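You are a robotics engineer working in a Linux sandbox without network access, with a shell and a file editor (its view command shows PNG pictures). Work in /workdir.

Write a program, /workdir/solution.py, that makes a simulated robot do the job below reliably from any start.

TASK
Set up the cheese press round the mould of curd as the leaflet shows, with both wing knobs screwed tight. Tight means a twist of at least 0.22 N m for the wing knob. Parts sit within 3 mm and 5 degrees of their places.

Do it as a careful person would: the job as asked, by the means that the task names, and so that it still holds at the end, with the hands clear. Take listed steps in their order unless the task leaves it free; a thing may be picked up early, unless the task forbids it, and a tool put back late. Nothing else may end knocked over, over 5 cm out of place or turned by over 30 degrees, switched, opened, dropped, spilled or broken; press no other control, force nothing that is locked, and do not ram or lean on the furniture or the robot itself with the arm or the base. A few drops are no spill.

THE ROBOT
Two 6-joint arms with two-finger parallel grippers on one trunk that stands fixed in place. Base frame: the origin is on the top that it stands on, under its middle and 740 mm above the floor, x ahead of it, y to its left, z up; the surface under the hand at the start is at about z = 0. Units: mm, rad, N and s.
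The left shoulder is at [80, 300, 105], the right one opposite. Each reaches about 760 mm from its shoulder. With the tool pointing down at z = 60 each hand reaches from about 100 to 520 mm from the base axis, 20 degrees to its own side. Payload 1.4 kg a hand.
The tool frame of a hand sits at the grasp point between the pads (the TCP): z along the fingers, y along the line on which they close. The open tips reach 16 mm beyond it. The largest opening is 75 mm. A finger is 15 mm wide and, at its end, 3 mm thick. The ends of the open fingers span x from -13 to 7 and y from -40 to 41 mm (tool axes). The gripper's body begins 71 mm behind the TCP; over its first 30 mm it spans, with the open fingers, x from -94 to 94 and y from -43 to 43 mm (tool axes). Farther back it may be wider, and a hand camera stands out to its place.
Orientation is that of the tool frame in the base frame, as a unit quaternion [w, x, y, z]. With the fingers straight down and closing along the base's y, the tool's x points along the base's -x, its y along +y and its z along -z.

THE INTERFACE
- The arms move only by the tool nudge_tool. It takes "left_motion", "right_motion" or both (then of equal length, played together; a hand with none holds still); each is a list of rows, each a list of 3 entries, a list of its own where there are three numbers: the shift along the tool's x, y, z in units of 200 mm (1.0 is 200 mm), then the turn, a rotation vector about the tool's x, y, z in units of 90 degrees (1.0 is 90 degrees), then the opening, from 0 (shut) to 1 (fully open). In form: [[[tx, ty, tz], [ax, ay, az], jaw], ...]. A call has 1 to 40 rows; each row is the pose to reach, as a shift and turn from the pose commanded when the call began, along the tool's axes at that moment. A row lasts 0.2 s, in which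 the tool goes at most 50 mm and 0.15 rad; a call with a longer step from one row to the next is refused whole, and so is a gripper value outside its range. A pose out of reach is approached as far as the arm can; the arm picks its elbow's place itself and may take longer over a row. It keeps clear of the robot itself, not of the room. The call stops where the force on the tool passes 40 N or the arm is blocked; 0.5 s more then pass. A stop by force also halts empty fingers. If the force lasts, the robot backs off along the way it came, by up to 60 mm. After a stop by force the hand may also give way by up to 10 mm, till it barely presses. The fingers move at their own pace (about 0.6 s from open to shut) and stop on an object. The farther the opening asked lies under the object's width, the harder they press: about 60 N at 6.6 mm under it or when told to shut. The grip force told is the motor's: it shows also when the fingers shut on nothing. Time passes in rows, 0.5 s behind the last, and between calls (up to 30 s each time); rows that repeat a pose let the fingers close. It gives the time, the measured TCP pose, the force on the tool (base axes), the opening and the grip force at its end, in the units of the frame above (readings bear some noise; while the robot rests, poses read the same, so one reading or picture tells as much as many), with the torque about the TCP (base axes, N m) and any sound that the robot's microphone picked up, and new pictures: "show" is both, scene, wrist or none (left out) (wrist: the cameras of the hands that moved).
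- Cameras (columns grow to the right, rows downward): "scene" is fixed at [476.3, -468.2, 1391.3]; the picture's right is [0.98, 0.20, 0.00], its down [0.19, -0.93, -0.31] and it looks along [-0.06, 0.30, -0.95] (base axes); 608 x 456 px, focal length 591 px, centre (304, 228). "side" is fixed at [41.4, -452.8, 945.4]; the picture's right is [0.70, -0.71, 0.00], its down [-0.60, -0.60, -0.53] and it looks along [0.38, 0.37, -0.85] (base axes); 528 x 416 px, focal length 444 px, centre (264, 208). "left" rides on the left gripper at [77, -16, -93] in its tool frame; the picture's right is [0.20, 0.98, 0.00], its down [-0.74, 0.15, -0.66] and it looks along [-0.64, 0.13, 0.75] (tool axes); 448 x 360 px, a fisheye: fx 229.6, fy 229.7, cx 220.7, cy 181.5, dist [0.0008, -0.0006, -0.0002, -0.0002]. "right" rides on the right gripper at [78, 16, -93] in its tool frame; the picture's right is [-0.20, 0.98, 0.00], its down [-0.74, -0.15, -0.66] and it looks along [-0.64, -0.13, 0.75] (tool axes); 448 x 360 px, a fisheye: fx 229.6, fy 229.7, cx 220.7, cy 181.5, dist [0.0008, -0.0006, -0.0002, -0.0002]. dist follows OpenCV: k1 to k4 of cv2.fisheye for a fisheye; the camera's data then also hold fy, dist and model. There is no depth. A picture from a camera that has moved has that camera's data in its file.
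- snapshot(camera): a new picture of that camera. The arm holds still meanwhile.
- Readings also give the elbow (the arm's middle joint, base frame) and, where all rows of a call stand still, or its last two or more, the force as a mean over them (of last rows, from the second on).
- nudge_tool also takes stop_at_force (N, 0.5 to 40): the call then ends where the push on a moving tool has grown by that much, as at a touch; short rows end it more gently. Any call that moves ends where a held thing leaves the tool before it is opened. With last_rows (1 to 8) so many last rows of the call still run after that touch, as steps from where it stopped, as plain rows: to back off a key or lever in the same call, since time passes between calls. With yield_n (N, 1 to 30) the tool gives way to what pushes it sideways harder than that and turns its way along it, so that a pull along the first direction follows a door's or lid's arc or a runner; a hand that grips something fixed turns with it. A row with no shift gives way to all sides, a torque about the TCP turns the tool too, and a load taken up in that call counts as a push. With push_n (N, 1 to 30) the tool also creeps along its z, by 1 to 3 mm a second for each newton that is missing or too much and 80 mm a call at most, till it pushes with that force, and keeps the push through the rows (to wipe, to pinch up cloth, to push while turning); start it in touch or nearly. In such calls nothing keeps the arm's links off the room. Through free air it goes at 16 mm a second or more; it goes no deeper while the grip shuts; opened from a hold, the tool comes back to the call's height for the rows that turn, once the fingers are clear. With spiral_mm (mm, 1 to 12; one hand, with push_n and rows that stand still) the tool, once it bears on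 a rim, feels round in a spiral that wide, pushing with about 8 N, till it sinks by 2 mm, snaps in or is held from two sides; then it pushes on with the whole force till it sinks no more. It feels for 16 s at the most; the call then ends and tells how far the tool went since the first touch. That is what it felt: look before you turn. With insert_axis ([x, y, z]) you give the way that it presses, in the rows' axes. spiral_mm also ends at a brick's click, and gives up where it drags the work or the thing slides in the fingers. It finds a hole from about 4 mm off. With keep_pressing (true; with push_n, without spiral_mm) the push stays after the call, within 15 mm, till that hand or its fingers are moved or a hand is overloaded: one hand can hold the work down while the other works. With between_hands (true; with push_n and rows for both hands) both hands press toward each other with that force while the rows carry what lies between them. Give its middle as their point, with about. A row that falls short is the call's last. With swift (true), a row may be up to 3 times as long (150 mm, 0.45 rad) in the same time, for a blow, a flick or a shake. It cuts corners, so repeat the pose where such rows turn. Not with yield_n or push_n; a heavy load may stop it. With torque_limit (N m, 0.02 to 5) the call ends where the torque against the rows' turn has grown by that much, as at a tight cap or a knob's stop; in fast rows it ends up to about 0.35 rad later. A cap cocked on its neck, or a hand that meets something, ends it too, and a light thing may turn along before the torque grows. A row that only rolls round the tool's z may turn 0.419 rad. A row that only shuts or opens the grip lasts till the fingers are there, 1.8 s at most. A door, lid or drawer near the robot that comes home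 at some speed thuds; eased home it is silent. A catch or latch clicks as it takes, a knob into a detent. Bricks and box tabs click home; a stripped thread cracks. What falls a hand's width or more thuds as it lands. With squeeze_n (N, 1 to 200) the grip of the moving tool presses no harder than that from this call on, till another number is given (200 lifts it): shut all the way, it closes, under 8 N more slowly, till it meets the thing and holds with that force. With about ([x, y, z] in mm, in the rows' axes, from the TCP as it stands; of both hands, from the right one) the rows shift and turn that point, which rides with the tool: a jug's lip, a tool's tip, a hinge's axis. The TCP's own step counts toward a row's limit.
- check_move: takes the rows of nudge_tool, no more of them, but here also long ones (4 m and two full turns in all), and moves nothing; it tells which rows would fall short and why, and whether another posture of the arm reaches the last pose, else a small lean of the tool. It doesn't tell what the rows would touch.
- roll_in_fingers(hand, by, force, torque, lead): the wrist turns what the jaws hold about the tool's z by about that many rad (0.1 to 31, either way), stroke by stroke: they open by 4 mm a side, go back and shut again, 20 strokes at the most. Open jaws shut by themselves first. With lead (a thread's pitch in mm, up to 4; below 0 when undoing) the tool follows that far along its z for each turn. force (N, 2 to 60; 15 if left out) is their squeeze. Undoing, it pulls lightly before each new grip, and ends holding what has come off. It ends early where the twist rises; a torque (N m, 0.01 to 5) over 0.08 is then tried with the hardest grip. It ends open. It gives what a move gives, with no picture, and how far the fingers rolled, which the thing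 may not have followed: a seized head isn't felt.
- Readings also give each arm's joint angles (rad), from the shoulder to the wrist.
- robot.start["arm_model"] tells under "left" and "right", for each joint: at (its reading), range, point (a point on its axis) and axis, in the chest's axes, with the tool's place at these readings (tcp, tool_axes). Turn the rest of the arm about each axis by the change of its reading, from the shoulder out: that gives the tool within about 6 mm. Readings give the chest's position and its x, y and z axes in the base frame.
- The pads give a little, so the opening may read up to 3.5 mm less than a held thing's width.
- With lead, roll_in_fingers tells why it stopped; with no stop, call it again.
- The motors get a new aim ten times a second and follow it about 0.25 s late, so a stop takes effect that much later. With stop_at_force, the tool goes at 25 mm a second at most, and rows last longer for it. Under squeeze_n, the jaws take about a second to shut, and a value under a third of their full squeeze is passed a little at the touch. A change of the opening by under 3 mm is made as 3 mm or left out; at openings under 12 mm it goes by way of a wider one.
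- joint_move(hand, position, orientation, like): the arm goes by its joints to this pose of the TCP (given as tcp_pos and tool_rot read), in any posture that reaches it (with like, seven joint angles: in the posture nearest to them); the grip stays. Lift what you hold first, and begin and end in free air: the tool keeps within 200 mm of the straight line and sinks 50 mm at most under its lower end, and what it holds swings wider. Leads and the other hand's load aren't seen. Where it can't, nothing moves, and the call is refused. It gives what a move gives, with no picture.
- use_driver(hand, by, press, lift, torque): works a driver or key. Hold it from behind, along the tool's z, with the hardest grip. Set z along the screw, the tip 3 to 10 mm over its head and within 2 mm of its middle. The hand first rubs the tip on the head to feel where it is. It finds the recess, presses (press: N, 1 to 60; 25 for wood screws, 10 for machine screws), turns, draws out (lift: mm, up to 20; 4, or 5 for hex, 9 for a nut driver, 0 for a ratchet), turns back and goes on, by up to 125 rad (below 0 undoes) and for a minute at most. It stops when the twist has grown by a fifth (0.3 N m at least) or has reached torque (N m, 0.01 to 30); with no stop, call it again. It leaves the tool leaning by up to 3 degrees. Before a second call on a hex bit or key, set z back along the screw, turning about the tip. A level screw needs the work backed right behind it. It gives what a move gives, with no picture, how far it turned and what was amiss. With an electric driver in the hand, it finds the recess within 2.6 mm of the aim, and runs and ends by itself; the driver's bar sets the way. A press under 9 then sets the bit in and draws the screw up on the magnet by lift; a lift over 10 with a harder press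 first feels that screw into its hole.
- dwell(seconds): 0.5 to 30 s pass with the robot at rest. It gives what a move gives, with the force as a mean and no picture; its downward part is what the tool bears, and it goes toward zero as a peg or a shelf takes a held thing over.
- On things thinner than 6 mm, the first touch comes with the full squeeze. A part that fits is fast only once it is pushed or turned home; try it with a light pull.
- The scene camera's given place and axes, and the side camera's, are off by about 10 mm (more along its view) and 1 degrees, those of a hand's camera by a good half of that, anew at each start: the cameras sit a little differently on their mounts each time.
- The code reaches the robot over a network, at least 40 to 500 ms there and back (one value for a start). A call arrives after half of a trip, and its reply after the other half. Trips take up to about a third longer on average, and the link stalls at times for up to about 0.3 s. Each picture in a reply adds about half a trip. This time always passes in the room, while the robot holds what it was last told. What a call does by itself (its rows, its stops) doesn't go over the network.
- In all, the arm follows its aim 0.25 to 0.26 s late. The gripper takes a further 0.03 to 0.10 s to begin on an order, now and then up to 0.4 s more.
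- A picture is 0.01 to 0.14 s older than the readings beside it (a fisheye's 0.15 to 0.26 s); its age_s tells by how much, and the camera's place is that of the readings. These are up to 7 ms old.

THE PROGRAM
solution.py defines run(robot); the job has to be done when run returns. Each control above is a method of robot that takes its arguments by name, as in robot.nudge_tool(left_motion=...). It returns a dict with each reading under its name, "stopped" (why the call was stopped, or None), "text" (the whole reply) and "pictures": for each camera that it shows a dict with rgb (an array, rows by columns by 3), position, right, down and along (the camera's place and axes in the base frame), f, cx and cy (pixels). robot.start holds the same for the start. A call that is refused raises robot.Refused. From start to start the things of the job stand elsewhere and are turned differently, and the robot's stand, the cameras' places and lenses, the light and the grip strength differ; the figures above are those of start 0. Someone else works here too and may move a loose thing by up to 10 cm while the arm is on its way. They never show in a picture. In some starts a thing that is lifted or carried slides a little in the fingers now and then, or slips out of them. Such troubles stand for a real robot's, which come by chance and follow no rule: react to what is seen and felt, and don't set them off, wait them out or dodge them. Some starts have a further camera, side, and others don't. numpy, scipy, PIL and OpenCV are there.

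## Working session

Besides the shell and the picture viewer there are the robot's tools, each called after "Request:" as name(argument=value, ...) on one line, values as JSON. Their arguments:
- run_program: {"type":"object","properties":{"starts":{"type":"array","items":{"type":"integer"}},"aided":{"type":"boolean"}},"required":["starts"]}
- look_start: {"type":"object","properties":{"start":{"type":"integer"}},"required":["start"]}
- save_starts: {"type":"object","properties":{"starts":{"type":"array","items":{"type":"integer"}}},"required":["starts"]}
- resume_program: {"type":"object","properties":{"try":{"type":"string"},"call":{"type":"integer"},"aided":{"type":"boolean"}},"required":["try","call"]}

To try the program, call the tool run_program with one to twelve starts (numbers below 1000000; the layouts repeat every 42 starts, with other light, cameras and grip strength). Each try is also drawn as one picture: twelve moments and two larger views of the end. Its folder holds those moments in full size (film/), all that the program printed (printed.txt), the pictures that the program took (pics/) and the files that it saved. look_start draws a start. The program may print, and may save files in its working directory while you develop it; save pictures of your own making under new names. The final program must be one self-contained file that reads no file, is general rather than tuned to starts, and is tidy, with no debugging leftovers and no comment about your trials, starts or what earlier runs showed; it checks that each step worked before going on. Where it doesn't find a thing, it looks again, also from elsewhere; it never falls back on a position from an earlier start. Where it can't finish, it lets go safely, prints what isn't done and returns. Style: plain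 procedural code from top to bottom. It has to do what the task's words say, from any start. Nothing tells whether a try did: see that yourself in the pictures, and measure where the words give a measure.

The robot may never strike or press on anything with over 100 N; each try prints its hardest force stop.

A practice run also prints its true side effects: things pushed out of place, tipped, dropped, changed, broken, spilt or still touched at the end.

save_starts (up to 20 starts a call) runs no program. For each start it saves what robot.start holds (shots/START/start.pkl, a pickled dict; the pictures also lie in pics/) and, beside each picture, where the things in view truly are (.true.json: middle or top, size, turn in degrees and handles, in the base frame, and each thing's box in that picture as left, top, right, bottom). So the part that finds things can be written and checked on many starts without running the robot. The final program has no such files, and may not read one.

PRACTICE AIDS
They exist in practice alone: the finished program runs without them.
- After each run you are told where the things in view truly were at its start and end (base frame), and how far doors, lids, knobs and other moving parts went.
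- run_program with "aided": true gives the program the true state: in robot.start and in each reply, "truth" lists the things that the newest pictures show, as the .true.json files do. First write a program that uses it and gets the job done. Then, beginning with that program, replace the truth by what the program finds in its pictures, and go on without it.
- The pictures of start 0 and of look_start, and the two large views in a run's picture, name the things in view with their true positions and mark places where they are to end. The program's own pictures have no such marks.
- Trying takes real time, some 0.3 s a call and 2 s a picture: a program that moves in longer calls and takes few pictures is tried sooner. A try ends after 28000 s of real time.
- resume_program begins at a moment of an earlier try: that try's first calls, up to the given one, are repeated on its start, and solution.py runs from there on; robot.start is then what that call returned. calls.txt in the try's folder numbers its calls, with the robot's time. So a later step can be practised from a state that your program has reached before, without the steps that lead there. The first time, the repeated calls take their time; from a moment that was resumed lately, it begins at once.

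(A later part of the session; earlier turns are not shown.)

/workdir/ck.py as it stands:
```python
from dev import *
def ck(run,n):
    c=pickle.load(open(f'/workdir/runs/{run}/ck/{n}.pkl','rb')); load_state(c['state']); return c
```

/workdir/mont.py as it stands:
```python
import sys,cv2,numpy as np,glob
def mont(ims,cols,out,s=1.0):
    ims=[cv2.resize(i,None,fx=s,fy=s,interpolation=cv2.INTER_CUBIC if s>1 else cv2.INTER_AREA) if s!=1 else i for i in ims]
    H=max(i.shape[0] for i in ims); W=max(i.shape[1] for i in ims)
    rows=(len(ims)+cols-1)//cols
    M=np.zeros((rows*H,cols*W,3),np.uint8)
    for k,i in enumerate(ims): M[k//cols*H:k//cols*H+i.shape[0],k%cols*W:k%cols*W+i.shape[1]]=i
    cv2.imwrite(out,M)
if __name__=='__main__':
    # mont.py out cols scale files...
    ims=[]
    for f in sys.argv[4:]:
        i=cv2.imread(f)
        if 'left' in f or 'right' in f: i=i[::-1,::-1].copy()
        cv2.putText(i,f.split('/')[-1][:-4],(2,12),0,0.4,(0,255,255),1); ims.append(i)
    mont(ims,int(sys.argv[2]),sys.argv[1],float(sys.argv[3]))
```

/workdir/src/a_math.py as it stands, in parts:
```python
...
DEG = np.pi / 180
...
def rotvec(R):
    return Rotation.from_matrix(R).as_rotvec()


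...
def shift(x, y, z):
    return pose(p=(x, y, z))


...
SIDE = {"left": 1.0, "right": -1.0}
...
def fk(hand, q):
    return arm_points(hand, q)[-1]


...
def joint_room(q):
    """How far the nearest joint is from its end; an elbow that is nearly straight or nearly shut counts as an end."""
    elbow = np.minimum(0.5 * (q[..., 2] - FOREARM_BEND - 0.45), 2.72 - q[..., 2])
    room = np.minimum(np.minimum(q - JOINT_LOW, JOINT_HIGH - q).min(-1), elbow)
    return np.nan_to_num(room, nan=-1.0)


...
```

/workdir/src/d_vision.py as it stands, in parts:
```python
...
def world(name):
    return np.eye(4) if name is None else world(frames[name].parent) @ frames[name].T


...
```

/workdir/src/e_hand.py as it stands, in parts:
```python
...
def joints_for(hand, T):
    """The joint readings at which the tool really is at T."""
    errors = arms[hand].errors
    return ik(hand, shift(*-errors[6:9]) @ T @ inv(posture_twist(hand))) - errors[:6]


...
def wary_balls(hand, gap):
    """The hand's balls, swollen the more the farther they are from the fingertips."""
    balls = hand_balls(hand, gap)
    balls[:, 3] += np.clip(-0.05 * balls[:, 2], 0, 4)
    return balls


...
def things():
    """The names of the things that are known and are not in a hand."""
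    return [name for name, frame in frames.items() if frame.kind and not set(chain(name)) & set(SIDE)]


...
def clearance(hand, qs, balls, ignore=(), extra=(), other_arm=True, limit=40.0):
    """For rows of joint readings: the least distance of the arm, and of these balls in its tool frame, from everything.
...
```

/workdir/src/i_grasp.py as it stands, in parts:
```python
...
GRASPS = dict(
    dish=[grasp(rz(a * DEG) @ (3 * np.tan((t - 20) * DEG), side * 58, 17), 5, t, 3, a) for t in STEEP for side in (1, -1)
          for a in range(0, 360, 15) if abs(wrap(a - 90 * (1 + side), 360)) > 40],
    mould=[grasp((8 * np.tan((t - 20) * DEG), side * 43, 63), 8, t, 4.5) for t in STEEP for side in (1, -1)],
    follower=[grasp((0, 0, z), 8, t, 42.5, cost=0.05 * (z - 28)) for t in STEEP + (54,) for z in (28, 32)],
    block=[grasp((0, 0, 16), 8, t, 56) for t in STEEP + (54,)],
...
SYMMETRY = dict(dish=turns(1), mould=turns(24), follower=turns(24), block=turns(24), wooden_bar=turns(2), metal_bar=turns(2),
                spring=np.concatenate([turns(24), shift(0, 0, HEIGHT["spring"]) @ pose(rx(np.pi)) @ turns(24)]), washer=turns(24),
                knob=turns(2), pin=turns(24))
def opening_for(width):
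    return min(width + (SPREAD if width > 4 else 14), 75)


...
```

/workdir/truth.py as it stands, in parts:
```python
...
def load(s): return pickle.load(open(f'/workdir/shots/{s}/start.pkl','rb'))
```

```bash
cd /workdir && cat > t41.py <<'E'
from ck import *
ck('044_start3',510)
n='knob 1'; where=world(n)
print({k:world(k)[:3,3].round() for k in things() if world(k)[2,3]<30})
for h in SIDE:
  for g in GRASPS['knob']:
    for sy in SYMMETRY['knob']:
        at=where@sy@g.T
        if at[2,2]>=0.2: continue
        tools=np.array([at@shift(0,0,-b) for b in (0,22,60)]+[shift(0,0,30)@at])
        qs=joints_for(h,tools); room=joint_room(qs)
        cl=clearance(h,qs,wary_balls(h,opening_for(48)),[n],[('knob',where)],False,12) if room.min()>-1 else None
        print(h,'z',at[:3,2].round(2),'tcp',at[:3,3].round(),'room',room.round(2),cl,(qs[0]/DEG).round())
E
OMP_NUM_THREADS=1 python3 t41.py | cut -c1-260
```

```text
{'base': array([494., -58.,  -1.]), 'leaflet': array([ 645., -442.,    0.]), 'board': array([496., 188.,  -1.]), 'dish': array([492., -59.,  29.]), 'knob 1': array([ 129., -166.,    9.]), 'knob 2': array([ 277., -396.,    9.]), 'pin': array([533., 117.,   9.])
left z [-0.16  0.99 -0.  ] tcp [ 133. -192.    6.] room [-1. -1. -1. -1.] None [  82.   nan   nan   nan   89. -182.]
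left z [-0.16  0.99 -0.  ] tcp [ 133. -192.   12.] room [-1. -1. -1. -1.] None [82. nan nan nan 89. -2.]
left z [-0.16  0.99 -0.  ] tcp [ 133. -195.    7.] room [-1. -1. -1. -1.] None [  82.   nan   nan   nan   89. -182.]
left z [-0.16  0.99 -0.  ] tcp [ 133. -195.   11.] room [-1. -1. -1. -1.] None [82. nan nan nan 89. -2.]
left z [-0.16  0.97  0.17] tcp [ 133. -191.    4.] room [-1. -1. -1. -1.] None [  82.   nan   nan   nan   90. -183.]
left z [-0.16  0.97 -0.17] tcp [ 133. -191.   14.] room [-1. -1. -1. -1.] None [82. nan nan nan 89. -2.]
left z [-0.16  0.97  0.17] tcp [ 133. -194.    5.] room [-1. -1. -1. -1.] None [  82.   nan   nan   nan   90. -183.]
left z [-0.16  0.97 -0.17] tcp [ 133. -194.   13.] room [-1. -1. -1. -1.] None [82. nan nan nan 89. -2.]
left z [-0.15  0.93 -0.34] tcp [ 132. -190.   15.] room [-1. -1. -1. -1.] None [82. nan nan nan 89. -2.]
left z [-0.15  0.93 -0.34] tcp [ 133. -194.   15.] room [-1. -1. -1. -1.] None [82. nan nan nan 89. -2.]
left z [-0.14  0.87 -0.47] tcp [ 132. -189.   16.] room [-1. -1. -1. -1.] None [82. nan nan nan 89. -2.]
left z [-0.14  0.87 -0.47] tcp [ 133. -193.   16.] room [-1. -1. -1. -1.] None [82. nan nan nan 89. -2.]
left z [-0.13  0.81 -0.57] tcp [ 132. -188.   17.] room [-1. -1. -1. -1.] None [82. nan nan nan 89. -2.]
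left z [-0.13  0.81 -0.57] tcp [ 133. -192.   17.] room [-1. -1. -1. -1.] None [82. nan nan nan 89. -2.]
left z [-0.12  0.73 -0.67] tcp [ 132. -187.   17.] room [-1. -1. -1. -1.] None [82. nan nan nan 89. -2.]
left z [-0.12  0.73 -0.67] tcp [ 133. -191.   18.] room [-1. -1. -1. -1.] None [82. nan nan nan 89. -2.]
left z [-0.11  0.69 -0.72] tcp [ 132. -187.   18.] room [-1. -1. -1. -1.] None [82. nan nan nan 89. -2.]
left z [-0.11  0.69 -0.72] tcp [ 132. -190.   19.] room [-1. -1. -1. -1.] None [82. nan nan nan 89. -2.]
left z [-0.1   0.63 -0.77] tcp [ 132. -186.   18.] room [-1. -1. -1. -1.] None [82. nan nan nan 89. -2.]
left z [-0.1   0.63 -0.77] tcp [ 132. -189.   19.] room [-1. -1. -1. -1.] None [82. nan nan nan 89. -2.]
left z [-0.09  0.58 -0.81] tcp [ 132. -186.   18.] room [-1. -1. -1. -1.] None [82. nan nan nan 90. -2.]
left z [-0.09  0.58 -0.81] tcp [ 132. -189.   20.] room [-1. -1. -1. -1.] None [82. nan nan nan 90. -2.]
left z [-0.08  0.49 -0.87] tcp [ 132. -185.   18.] room [-1. -1. -1. -1.] None [82. nan nan nan 90. -1.]
left z [-0.08  0.49 -0.87] tcp [ 132. -187.   20.] room [-1. -1. -1. -1.] None [82. nan nan nan 90. -1.]
left z [-0.07  0.4  -0.91] tcp [ 131. -184.   18.] room [-1. -1. -1. -1.] None [82. nan nan nan 90. -1.]
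left z [-0.07  0.4  -0.91] tcp [ 132. -186.   21.] room [-1. -1. -1. -1.] None [82. nan nan nan 90. -1.]
left z [-0.05  0.3  -0.95] tcp [ 131. -183.   18.] room [-1. -1. -1. -1.] None [82. nan nan nan 90. -1.]
left z [-0.05  0.3  -0.95] tcp [ 132. -185.   21.] room [-1. -1. -1. -1.] None [82. nan nan nan 90. -1.]
left z [-0.03  0.17 -0.98] tcp [ 131. -181.   18.] room [-1. -1. -1. -1.] None [82. nan nan nan 90. -1.]
left z [-0.03  0.17 -0.98] tcp [ 131. -183.   21.] room [-1. -1. -1. -1.] None [82. nan nan nan 90. -1.]
left z [ 0. -0. -1.] tcp [ 131. -180.   18.] room [-1. -1. -1. -1.] None [82. nan nan nan 90. -1.]
left z [ 0. -0. -1.] tcp [ 131. -181.   21.] room [-1. -1. -1. -1.] None [82. nan nan nan 90. -1.]
left z [ 0.04 -0.26 -0.97] tcp [ 130. -178.   17.] room [0.17 0.16 0.13 0.12] [-28.8  -24.16  -4.47 -23.7 ] [82. 48. 60. 56. 90. -1.]
left z [ 0.04 -0.26 -0.97] tcp [ 131. -178.   20.] room [0.17 0.15 0.12 0.11] [-29.24 -24.61  -1.4  -22.12] [82. 48. 59. 57. 90. -1.]
left z [ 0.08 -0.49 -0.87] tcp [ 130. -176.   15.] room [0.43 0.44 0.45 0.39] [-11.96  -6.2   12.   -10.55] [82. 33. 88. 27. 91. -1.]
left z [ 0.08 -0.49 -0.87] tcp [ 130. -176.   18.] room [0.42 0.43 0.44 0.39] [-10.62  -5.87  12.    -8.  ] [82. 33. 88. 28. 91. -1.]
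left z [-0.04  0.26 -0.97] tcp [ 132. -189.   17.] room [-1. -1. -1. -1.] None [  82.   nan   nan   nan   90. -181.]
left z [-0.04  0.26 -0.97] tcp [ 132. -188.   20.] room [-1. -1. -1. -1.] None [  82.   nan   nan   nan   90. -181.]
left z [ 0. -0. -1.] tcp [ 132. -187.   18.] room [-1.1 -1.1 -1.1 -1.1] None [  83.   43.   69.   67.   91. -181.]
left z [ 0. -0. -1.] tcp [ 132. -185.   21.] room [-1.1 -1.1 -1.1 -1.1] None [  83.   43.   69.   67.   91. -181.]
left z [ 0.04 -0.26 -0.97] tcp [ 131. -184.   18.] room [-1.09 -1.09 -1.09 -1.09] None [  83.   30.   95.   39.   91. -181.]
left z [ 0.04 -0.26 -0.97] tcp [ 131. -182.   21.] room [-1.09 -1.09 -1.09 -1.09] None [  83.   29.   95.   39.   91. -181.]
left z [ 0.08 -0.49 -0.87] tcp [ 131. -182.   18.] room [-1.09 -1.09 -1.09 -1.09] None [  83.   23.  115.   11.   92. -181.]
left z [ 0.08 -0.49 -0.87] tcp [ 131. -179.   20.] room [-1.09 -1.09 -1.09 -1.09] None [  83.   22.  115.   11.   92. -181.]
right z [-0.16  0.99 -0.  ] tcp [ 133. -192.    6.] room [-1.09 -1.09 -1.09 -1.09] None [ -32.   42.  155.   70.   42. -180.]
right z [-0.16  0.99 -0.  ] tcp [ 133. -192.   12.] room [0.18 0.23 0.34 0.11] [-135.69 -135.69 -135.69 -105.69] [-32.  67. 145.  55.  42.  -0.]
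right z [-0.16  0.99 -0.  ] tcp [ 133. -195.    7.] room [-1.09 -1.09 -1.09 -1.09] None [ -33.   41.  155.   71.   43. -180.]
right z [-0.16  0.99 -0.  ] tcp [ 133. -195.   11.] room [0.19 0.25 0.36 0.12] [-137.16 -137.16 -137.16 -107.16] [-34.  67. 145.  55.  43.  -0.]
right z [-0.16  0.97  0.17] tcp [ 133. -191.    4.] room [-0.89 -0.93 -0.97 -0.89] [-122.63 -126.45 -133.05  -92.63] [-34.  58. 150.  74.  45. 169.]
right z [-0.16  0.97 -0.17] tcp [ 133. -191.   14.] room [0.07 0.12 0.24 0.02] [-102.65  -99.24  -92.94  -72.65] [-34.  52. 152.  48.  45.  10.]
right z [-0.16  0.97  0.17] tcp [ 133. -194.    5.] room [-0.9  -0.94 -0.98 -0.9 ] [-121.73 -125.55 -132.15  -91.73] [-35.  57. 150.  75.  46. 170.]
right z [-0.16  0.97 -0.17] tcp [ 133. -194.   13.] room [0.08 0.14 0.25 0.03] [-103.64 -100.18  -93.86  -73.64] [-35.  53. 151.  49.  46.  10.]
right z [-0.15  0.93 -0.34] tcp [ 132. -190.   15.] room [-0.03  0.03  0.15 -0.05] [-65.8  -59.63 -48.56 -40.08] [-34.  36. 158.  45.  47.  20.]
right z [-0.15  0.93 -0.34] tcp [ 133. -194.   15.] room [-0.02  0.04  0.16 -0.04] [-66.4  -60.09 -48.07 -40.92] [-35.  36. 157.  46.  48.  19.]
right z [-0.14  0.87 -0.47] tcp [ 132. -189.   16.] room [-0.1  -0.03  0.09 -0.09] [-43.34 -41.83 -49.18 -39.98] [-32.  21. 161.  45.  49.  28.]
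right z [-0.14  0.87 -0.47] tcp [ 133. -193.   16.] room [-0.09 -0.02  0.11 -0.08] [-43.16 -42.28 -48.51 -40.27] [-33.  22. 161.  46.  50.  27.]
right z [-0.13  0.81 -0.57] tcp [ 132. -188.   17.] room [-0.14 -0.07  0.06 -0.1 ] [-37.8  -40.92 -48.9  -39.25] [-29.   8. 164.  47.  50.  36.]
right z [-0.13  0.81 -0.57] tcp [ 133. -192.   17.] room [-0.13 -0.06  0.07 -0.09] [-38.34 -41.52 -48.92 -39.53] [-30.   8. 163.  48.  51.  34.]
right z [-0.12  0.73 -0.67] tcp [ 132. -187.   17.] room [-0.16 -0.09  0.04 -0.1 ] [-38.07 -40.33 -47.75 -39.84] [-24.  -6. 165.  50.  52.  45.]
right z [-0.12  0.73 -0.67] tcp [ 133. -191.   18.] room [-0.15 -0.08  0.05 -0.09] [-38.5  -42.08 -47.81 -41.13] [-26.  -6. 165.  51.  53.  43.]
right z [-0.11  0.69 -0.72] tcp [ 132. -187.   18.] room [-0.17 -0.09  0.04 -0.09] [-37.47 -42.32 -46.82 -42.74] [-21. -14. 166.  52.  54.  50.]
right z [-0.11  0.69 -0.72] tcp [ 132. -190.   19.] room [-0.16 -0.08  0.05 -0.08] [-37.95 -43.46 -47.25 -43.43] [-23. -14. 165.  53.  54.  49.]
right z [-0.1   0.63 -0.77] tcp [ 132. -186.   18.] room [-0.17 -0.09  0.04 -0.08] [-37.45 -43.77 -46.25 -42.82] [-17. -22. 166.  54.  55.  57.]
right z [-0.1   0.63 -0.77] tcp [ 132. -189.   19.] room [-0.16 -0.08  0.06 -0.07] [-37.39 -44.05 -46.46 -43.47] [-19. -21. 165.  55.  56.  55.]
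right z [-0.09  0.58 -0.81] tcp [ 132. -186.   18.] room [-0.17 -0.09  0.05 -0.07] [-37.4  -44.06 -45.34 -42.79] [-12. -29. 165.  56.  57.  64.]
right z [-0.09  0.58 -0.81] tcp [ 132. -189.   20.] room [-0.15 -0.08  0.06 -0.06] [-37.44 -43.91 -45.52 -43.43] [-14. -28. 165.  57.  58.  61.]
right z [-0.08  0.49 -0.87] tcp [ 132. -185.   18.] room [-0.15 -0.07  0.07 -0.04] [-38.81 -44.11 -44.06 -42.52] [ -4. -38. 164.  58.  61.  75.]
right z [-0.08  0.49 -0.87] tcp [ 132. -187.   20.] room [-0.14 -0.06  0.08 -0.03] [-40.05 -44.06 -44.23 -43.19] [ -6. -37. 164.  59.  62.  72.]
right z [-0.07  0.4  -0.91] tcp [ 131. -184.   18.] room [-0.12 -0.04  0.1  -0.01] [-41.93 -43.84 -44.11 -41.93] [  6. -44. 163.  59.  66.  86.]
right z [-0.07  0.4  -0.91] tcp [ 132. -186.   21.] room [-0.11 -0.03  0.11 -0.  ] [-42.67 -44.06 -44.04 -42.67] [  5. -43. 162.  60.  67.  84.]
right z [-0.05  0.3  -0.95] tcp [ 131. -183.   18.] room [-0.09 -0.01  0.13  0.02] [-40.91 -42.95 -44.08 -40.91] [ 18. -46. 161.  60.  73.  98.]
right z [-0.05  0.3  -0.95] tcp [ 132. -185.   21.] room [-0.08 -0.    0.15  0.03] [-41.73 -43.43 -43.92 -41.73] [ 16. -46. 161.  61.  73.  97.]
right z [-0.03  0.17 -0.98] tcp [ 131. -181.   18.] room [-0.04  0.04  0.19  0.07] [-38.61 -40.26 -34.26 -38.61] [ 32. -45. 158.  60.  81. 113.]
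right z [-0.03  0.17 -0.98] tcp [ 131. -183.   21.] room [-0.03  0.05  0.19  0.08] [-39.5  -41.02 -31.41 -39.5 ] [ 31. -46. 158.  61.  81. 112.]
right z [ 0. -0. -1.] tcp [ 131. -180.   18.] room [-0.18 -0.18 -0.18 -0.18] [-33.75 -33.75 -19.89 -33.75] [ 48. -39. 154.  62.  90. 128.]
right z [ 0. -0. -1.] tcp [ 131. -181.   21.] room [-0.17 -0.17 -0.17 -0.17] [-34.61 -34.61 -16.74 -34.61] [ 47. -39. 154.  63.  90. 128.]
right z [ 0.04 -0.26 -0.97] tcp [ 130. -178.   17.] room [-0.47 -0.49 -0.53 -0.47] [-21.67 -17.26  -4.47 -21.67] [ 64. -24. 147.  66.  99. 145.]
right z [ 0.04 -0.26 -0.97] tcp [ 131. -178.   20.] room [-0.47 -0.49 -0.53 -0.47] [-22.12 -17.74  -1.4  -22.12] [ 63. -24. 146.  67.  99. 145.]
right z [ 0.08 -0.49 -0.87] tcp [ 130. -176.   15.] room [-0.66 -0.69 -0.72 -0.66] [-11.96  -5.73  12.    -5.52] [ 72.  -7. 139.  73. 103. 156.]
right z [ 0.08 -0.49 -0.87] tcp [ 130. -176.   18.] room [-0.66 -0.69 -0.72 -0.66] [-10.03  -5.43  12.    -5.57] [ 73.  -8. 138.  74. 103. 156.]
right z [-0.04  0.26 -0.97] tcp [ 132. -189.   17.] room [0.06 0.13 0.26 0.17] [-29.02 -28.42  -7.64 -29.19] [ 60. -36. 152.  49.  81. -38.]
right z [-0.04  0.26 -0.97] tcp [ 132. -188.   20.] room [0.07 0.14 0.28 0.18] [-29.09 -28.54  -4.25 -29.25] [ 61. -36. 152.  50.  81. -38.]
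right z [ 0. -0. -1.] tcp [ 132. -187.   18.] room [0.19 0.26 0.36 0.28] [-27.08 -17.67  12.    -9.66] [ 71. -20. 145.  52.  90. -29.]
right z [ 0. -0. -1.] tcp [ 132. -185.   21.] room [0.2  0.27 0.35 0.3 ] [-26.63 -14.52  12.    -6.51] [ 71. -20. 144.  52.  90. -29.]
right z [ 0.04 -0.26 -0.97] tcp [ 131. -184.   18.] room [0.32 0.4  0.28 0.4 ] [-12.71  -6.51  11.46  -5.77] [ 77.  -3. 137.  57.  96. -23.]
right z [ 0.04 -0.26 -0.97] tcp [ 131. -182.   21.] room [0.34 0.41 0.27 0.39] [-10.89  -5.66  12.    -5.67] [ 77.  -3. 136.  58.  96. -22.]
right z [ 0.08 -0.49 -0.87] tcp [ 131. -182.   18.] room [0.42 0.33 0.17 0.29] [-7.95 -4.41  7.11 -5.8 ] [ 80.  13. 129.  64. 100. -17.]
right z [ 0.08 -0.49 -0.87] tcp [ 131. -179.   20.] room [0.41 0.31 0.16 0.28] [-6.25 -3.32  5.4  -5.52] [ 80.  13. 128.  65. 100. -17.]
```

```bash
cd /workdir && W=190 ./lg 044_start12 "fit knob 1" | grep -v search | head -50; W=190 ./lg 044_start16 "fit metal_bar" | grep -v "search" | head -12;  grep -h survey runs/044_start{5,12,16}/log.txt
```

```text
[408 ===== fit knob 1 checkpoint 408 cpu 64
[408 plan knob 1 left cost 16.88 tilt 75 [ 0. 11.05 21.92] [[ 0. 1. 0. ]
 170. -111.6 9.17]]
[417 closed knob 1 47 [-0.82 -0.6 -0.75]
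[427 plan knob 1 right cost 2.19 tilt 90 [ -0. -11.95 15.11] None
[440 closed knob 1 48 [ 1.03 -0.18 -0.61]
[442 place knob 1 cost 0.57 drop 0
[447 look 117 left 6 {'knob 1': 0.33}
[448 lined up anew 2 4 of 4
[451 lined up 3.2 [[1, -0.6, 6.7]]
[451 belief - truth [ 7. -3. -1.]
[452 look 119 left 6 {'knob 1': 0.35}
[456 lined up 2 [[-0.6, 1.3, 5.8]]
[456 belief - truth [3. 3. 4.]
[460 sunk [[-0.3, 2, 3.6]] [0.3, 0, 2.3]
[461 sunk [[-1.5, 1.6, 3.9]] [2.4, 1, 2.4]
[462 sunk [[-1.6, 0.9, 4.9]] [3.5, 3.9, 3.1]
[465 thread started by -27 rose 3.1 [0.3, -0.6, -2.3]
[469 look 121 right 5 {'knob 1': 0.12}
[469 SETBACK the knob 1 isn't seen on its rod
[470 look 122 scene 9 {'base': 0.67, 'knob 1': 0.3}
[471 look 123 side 8 {'base': 0.67, 'knob 1': 0.28}
[474 look 124 left 9 {'knob 1': 0.06}
[474 placed knob 1 seen [0.06] [ 94.79 -0.16 219.99] high -0.4 lean 0.5
[474 SETBACK the knob 1 isn't seen in its seat
[475 look 125 scene 9 {'base': 0.72}
[476 look 126 side 9 {'base': 0.64}
[485 plan knob 1 left cost inf tilt 0 [-0. -3.36 25.8 ] None
[485 SETBACK there is no way to take the knob 1
[486 look 141 scene 9 {'base': 0.71}
[487 look 142 side 9 {'base': 0.6}
[494 plan knob 1 left cost inf tilt 0 [-0. -3.36 25.8 ] None
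[494 SETBACK there is no way to take the knob 1
[495 look 155 scene 9 {'base': 0.72}
[496 look 156 side 9 {'base': 0.58}
[504 plan knob 1 left cost inf tilt 0 [-0. -3.36 25.8 ] None
[504 SETBACK there is no way to take the knob 1
[505 look 171 scene 9 {'base': 0.73}
[506 look 172 side 9 {'base': 0.6}
[513 plan knob 1 left cost inf tilt 0 [-0. -3.36 25.8 ] None
[513 SETBACK there is no way to take the knob 1
[514 look 185 scene 9 {'base': 0.73}
[515 look 186 side 9 {'base': 0.59}
[523 plan knob 1 left cost inf tilt 0 [-0. -3.36 25.8 ] None
[523 SETBACK there is no way to take the knob 1
[524 look 201 scene 9 {'base': 0.73}
[525 look 202 side 9 {'base': 0.6}
[532 plan knob 1 left cost inf tilt 0 [-0. -3.36 25.8 ] None
[532 SETBACK there is no way to take the knob 1
[390 ===== fit metal_bar checkpoint 390 cpu 62
[390 plan metal_bar left cost inf tilt 30 [-58.1 0. 14.59] None
[390 SETBACK there is no way to take the metal_bar
[391 look 118 scene 9 {'base': 0.64}
[392 look 119 side 9 {'base': 0.6}
[393 look 120 scene 9 {'metal_bar': 0.93}
[394 look 122 side 9 {'metal_bar': 0.82}
[395 look 124 left 3 {}
[396 look 126 right 6 {}
[398 look 128 scene 9 {'metal_bar': 0.93}
[399 look 130 side 9 {'metal_bar': 0.83}
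[399 plan metal_bar left cost inf tilt 30 [-58.1 0. 14.59] None
[63 269s] survey {'base': 14, 'leaflet': 12, 'board': 14, 'dish': 26, 'mould': 8, 'follower': 10, 'block': 10, 'spring 1': 16, 'spring 2': 15, 'metal_bar': 11, 'washer 1': 15, 'washer 2': 15, 'knob 1': 8, 'knob 2': 8, 'pin': 15, 'rest': 11}
[11 33s] survey {'base': 3, 'board': 1, 'dish': 15, 'mould': 1, 'follower': 2, 'block': 1, 'wooden_bar': 2, 'spring 1': 0, 'spring 2': 0, 'metal_bar': 2, 'washer 1': 1, 'washer 2': 1, 'knob 1': 4, 'knob 2': 3, 'pin': 2, 'rest': 0}
[13 44s] survey {'base': 16, 'leaflet': 14, 'board': 17, 'dish': 13, 'mould': 14, 'follower': 13, 'block': 11, 'wooden_bar': 17, 'spring 1': 16, 'spring 2': 17, 'metal_bar': 18, 'washer 1': 17, 'washer 2': 17, 'knob 1': 14, 'knob 2': 14, 'pin': 16, 'rest': 14}
```

```bash
cd /workdir && cat t39.py show.py; ls runs/044_start12/dbg | sed -n 113,126p | tr '\n' ' '; python3 t39.py 044_start12 114 115 116 117 118 119 120 121 124
```

```text
from dev import *
ims=[]
for f in sorted(glob.glob('runs/%s/dbg/*.pkl'%sys.argv[1])):
    i=int(os.path.basename(f)[:3])
    if i in map(int,sys.argv[2].split(',')):
        v,d=load_look(f); ims.append(draw(v,things()+(fingers(v.camera.split()[0]) if v.fisheye else []),1.15,v.picture['rgb'])); print(i,v.camera,{h:(arms[h].errors[:6]/DEG).round(1) for h in SIDE})
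mont(ims,3,'v/a.png')
from dev import *
# show.py run ids [scale] [cols] [raw]
run=glob.glob(f'runs/{sys.argv[1]}*')[0]; ids=[]
for a in sys.argv[2].split(','): ids+=list(range(int(a.split('-')[0]),int(a.split('-')[-1])+1))
sc=float(sys.argv[3]) if len(sys.argv)>3 else 1.3; cols=int(sys.argv[4]) if len(sys.argv)>4 else 3; ims=[]
for i in ids:
    f=glob.glob(f'{run}/dbg/{i:03d}_*.pkl')
    if not f: continue
    v,d=load_look(f[0]); names=[n for n,fr in frames.items() if fr.kind and fr.kind!='palm'] if len(sys.argv)<6 else []
    im=draw(v,names,sc,v.picture['rgb'],colours={n:(0,0,255) for n,a in d['found'].items() if a<SEEN}); cv2.putText(im,os.path.basename(f[0])[:-4],(3,14),0,.5,(0,255,255)); ims.append(im)
mont(ims,cols,'v/a.png')
113_right.pkl 114_right.pkl 115_right.pkl 116_right.pkl 117_left.pkl 118_right.pkl 119_left.pkl 120_right.pkl 121_right.pkl 122_scene.pkl 123_side.pkl 124_left.pkl 125_scene.pkl 126_side.pkl 114 right camera {'left': array([-0.1,  0.5,  0.8, -0.9, -1.9,  0.9]), 'right': array([-0.6,  0.1,  0.4,  2.1, -0.6, -0.5])}
```

```bash
cd /workdir && python3 show.py 044_start12 113-121 1.2 3
```

```text
(no output)
```

View /workdir/v/a.png

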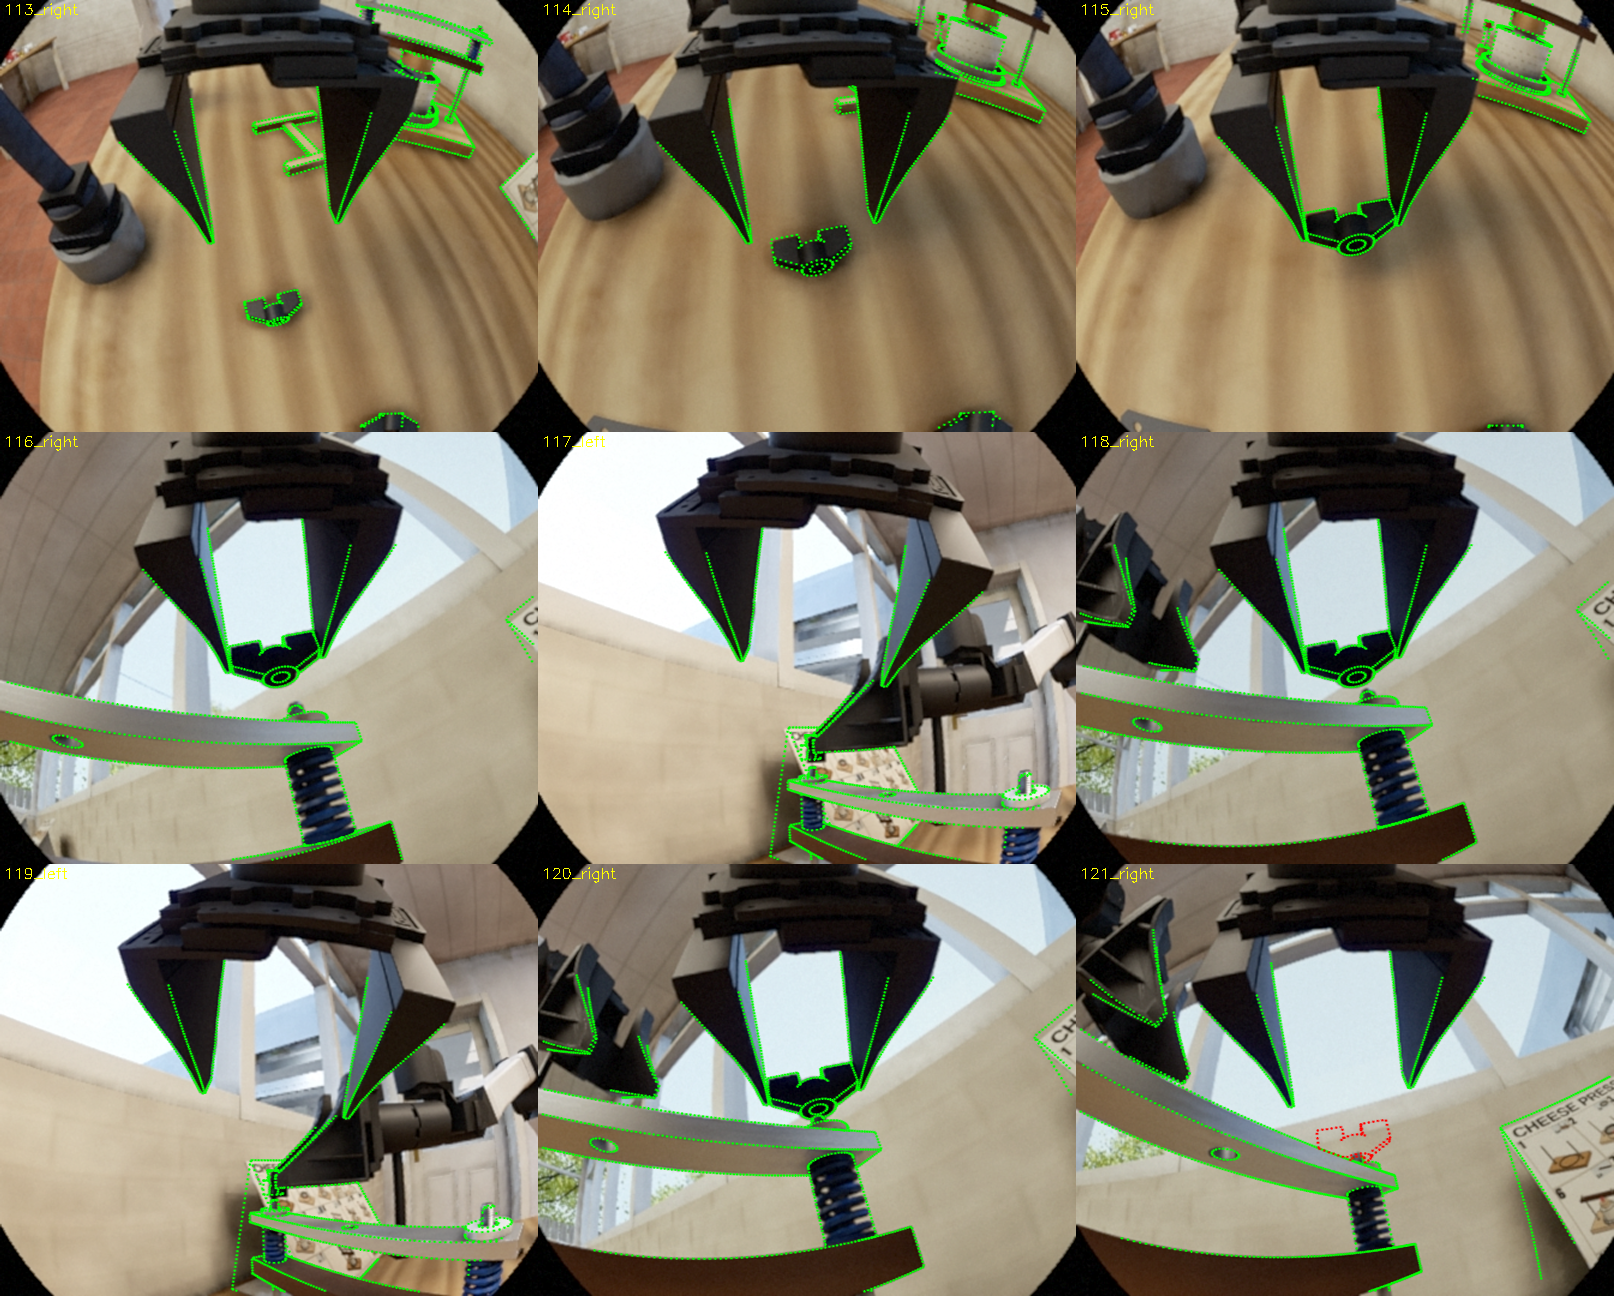

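```bash
cd /workdir && cat > mv.py <<'E'
from dev import *
def moves(run):
    f=open(f'/workdir/runs/{run}/moves.pkl','rb')
    while 1:
        try: yield pickle.load(f)
        except EOFError: return
if __name__=='__main__':
    a,b=map(int,sys.argv[2].split('-'))
    for m in moves(sys.argv[1]):
        if a<=m['call']<=b:
            h=m['hand']; A,B,C=fk(h,m['q0']),fk(h,m['q']),fk(h,m['rows'][-1])
            print(m['call'],h[0],len(m['rows']),'moved',(B-A)[:3,3].round(1),'turn',(rotvec(B[:3,:3]@A[:3,:3].T)/DEG).round(1),'cmd-q',((m['rows'][-1]-m['q'])/DEG).round(1),'F',m['force'],'T',m['torque'],m['stopped'] or '')
E
python3 mv.py 044_start12 456-468; sed -n 460,470p runs/044_start12/calls.txt | cut -c1-200; ls runs/044_start12/film
```

```text
456 r 2 moved [-1.2  1.2 -0.2] turn [ 0. -0. -0.] cmd-q [ 0.1 -1.6 -0.1  1.5  0.2 -0.2] F [1.1, 0.7, -0.2] T [0.05, -0.04, 0.0] 
457 r 3 moved [ 1.2 -1.2 -1. ] turn [ 0.1 -0.1 -0.1] cmd-q [-0.1 -0.2  1.4 -1.5 -0.4 -0.3] F [0.6, 1.3, 0.4] T [0.0, 0.02, -0.05] 
458 r 2 moved [-1.7  2.   0.1] turn [ 0.2 -0.2  0.3] cmd-q [ 0.1 -0.7  1.4  0.7 -0.  -0.3] F [1.5, 1.0, 1.7] T [0.01, -0.01, 0.0] 
459 r 2 moved [ 1.9 -2.5 -0.1] turn [-0.   0.1 -0.3] cmd-q [-0.1 -0.8  1.   1.8  0.  -0.3] F [1.4, 1.1, 0.6] T [0.01, -0.03, -0.01] 
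460 r 6 moved [-1.9  2.1 -1.7] turn [ 0.8 -0.9  0.3] cmd-q [ 0.2  1.5  1.3  0.2 -0.1 -0.5] F [0.3, 0.0, 2.3] T [-0.03, 0.07, -0.04] 
461 r 20 moved [-1.   0.   0.5] turn [-0.7  0.7  0.1] cmd-q [ 0.1  0.   2.1  3.   0.1 -0.6] F [2.4, 1.0, 2.4] T [0.02, -0.02, 0.03] 
462 r 20 moved [-0.3 -0.7  0.9] turn [ 0.1 -0.3 -0.2] cmd-q [ 0.2 -1.   1.7  2.6  0.2 -0.5] F [3.5, 3.9, 3.1] T [0.05, 0.02, 0.04] 
463 r 9 moved [-4.7  7.1 -3.4] turn [  0.7   1.6 -27.3] cmd-q [ 0.7  2.6 -0.2  3.9  1.3 -0.5] F [-1.4, -3.2, 1.4] T [0.06, -0.06, 0.06] 
464 r 1 moved [ 0.4 -0.6  2.2] turn [ 0.2 -0.2 -0.3] cmd-q [ 0.1 -0.6  0.4  0.3 -0.5  0.1] F [0.7, -0.2, -0.3] T [0.02, -0.02, 0.0] 
465 r 6 moved [ 0.  -1.3  3.4] turn [-1.3  1.   0. ] cmd-q [ 0.2 -2.1 -1.4  0.3 -0.1 -0.1] F [0.3, -0.6, -2.3] T [-0.01, -0.02, 0.0] 
466 r 1 moved [ 0.6  0.  -1.6] turn [-0.1  0.2  0.1] cmd-q [ 0.2 -0.5  0.2  0.3 -0.  -0.1] F [0.0, -0.3, -0.6] T [0.01, -0.05, 0.0] 
467 r 2 moved [ 0.2 -0.2 -0.1] turn [-0.1 -0.  -0.1] cmd-q [ 0.2 -0.6  0.2  0.2 -0.1 -0. ] F [0.2, 0.3, 0.0] T [0.04, -0.03, 0.01] 
468 r 5 moved [-45.3  -9.7  -0.5] turn [-0.3  0.4  0.6] cmd-q [ 0.5 -1.9  1.  -1.2  1.   0.6] F [2.4, 2.8, 0.6] T [-0.06, 0.0, -0.02] 
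460 744.3 s nudge_tool
461 749.0 s nudge_tool
462 753.6 s nudge_tool
463 756.1 s nudge_tool
464 757.0 s nudge_tool
465 758.9 s nudge_tool
466 759.7 s nudge_tool
467 761.0 s nudge_tool
468 762.6 s nudge_tool
469 762.7 s snapshot
470 763.4 s snapshot
00_0s.png
01_61s.png
02_118s.png
03_197s.png
04_308s.png
05_476s.png
06_730s.png
07_788s.png
08_801s.png
09_810s.png
10_818s.png
11_830s.png
```

```bash
cd /workdir && grep -h -B3 -A4 "thread started" runs/*/log.txt | grep -E "thread started|sunk|placed|SETBACK" | cut -d' ' -f1,3- | cut -c1-110 | tail -90
```

```text
[350 sunk [[0.7, -0.6, -1.3]] [2.5, -0.1, 2.3]
[351 sunk [[-0.8, -0.8, -4.0]] [1.3, -2.1, -0.2]
[352 thread started by -40
[356 placed knob 1 [ 95.01  -0.4  220.72]
[431 sunk [[-0.1, -1.5, -1.4]] [0.6, 0.2, 1.4]
[432 sunk [[-1.1, -1.3, -0.7]] [1.6, -0.6, 2.1]
[433 sunk [[0.6, -0.6, -3.5]] [3.4, -2.6, 1.3]
[434 thread started by -40
[438 placed knob 1 [ 94.95  -0.42 219.9 ]
[558 sunk [[0.7, -0.8, 0.3]] [-1.6, 1.0, 3.3]
[559 sunk [[-0.6, 1.0, -1.6]] [1.1, -0.8, 0.8]
[562 thread started by -35 rose 10.0 [-0.1, -2.5, -1.6]
[573 sunk [[1.8, -0.3, 0.8]] [1.5, 1.0, 2.0]
[574 sunk [[-0.5, 1.4, -2.0]] [-0.1, 0.6, 2.1]
[577 thread started by -32 rose 10.7 [-0.5, -0.8, -1.6]
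[588 sunk [[0.9, 0.1, 0.4]] [-1.5, 0.5, 2.6]
[589 sunk [[0.3, 1.8, -2.3]] [2.3, -0.3, 0.6]
[592 thread started by -33 rose 0.3 [-3.2, -5.6, -5.4]
[596 placed knob 2 [-94.77   0.06 220.16]
[460 sunk [[-0.3, 2.0, 3.6]] [0.3, 0.0, 2.3]
[461 sunk [[-1.5, 1.6, 3.9]] [2.4, 1.0, 2.4]
[462 sunk [[-1.6, 0.9, 4.9]] [3.5, 3.9, 3.1]
[465 thread started by -27 rose 3.1 [0.3, -0.6, -2.3]
[469 SETBACK the knob 1 isn't seen on its rod
```

```bash
cd /workdir && python3 - <<'E'
from dev import *
ims=[cv2.imread(f) for f in sorted(glob.glob('runs/044_start12/pics/*'))[-0:] if f.endswith('png')][:0]
fs=sorted(glob.glob('runs/044_start12/pics/*.png')); print(len(fs), fs[120:128])
E
python3 show.py 044_start12 122,123,124,125,126 1.0 3 raw
```

```text
172 ['runs/044_start12/pics/520_left.png', 'runs/044_start12/pics/521_scene.png', 'runs/044_start12/pics/522_side.png', 'runs/044_start12/pics/523_scene.png', 'runs/044_start12/pics/524_side.png', 'runs/044_start12/pics/525_left.png', 'runs/044_start12/pics/526_right.png', 'runs/044_start12/pics/528_scene.png']
```

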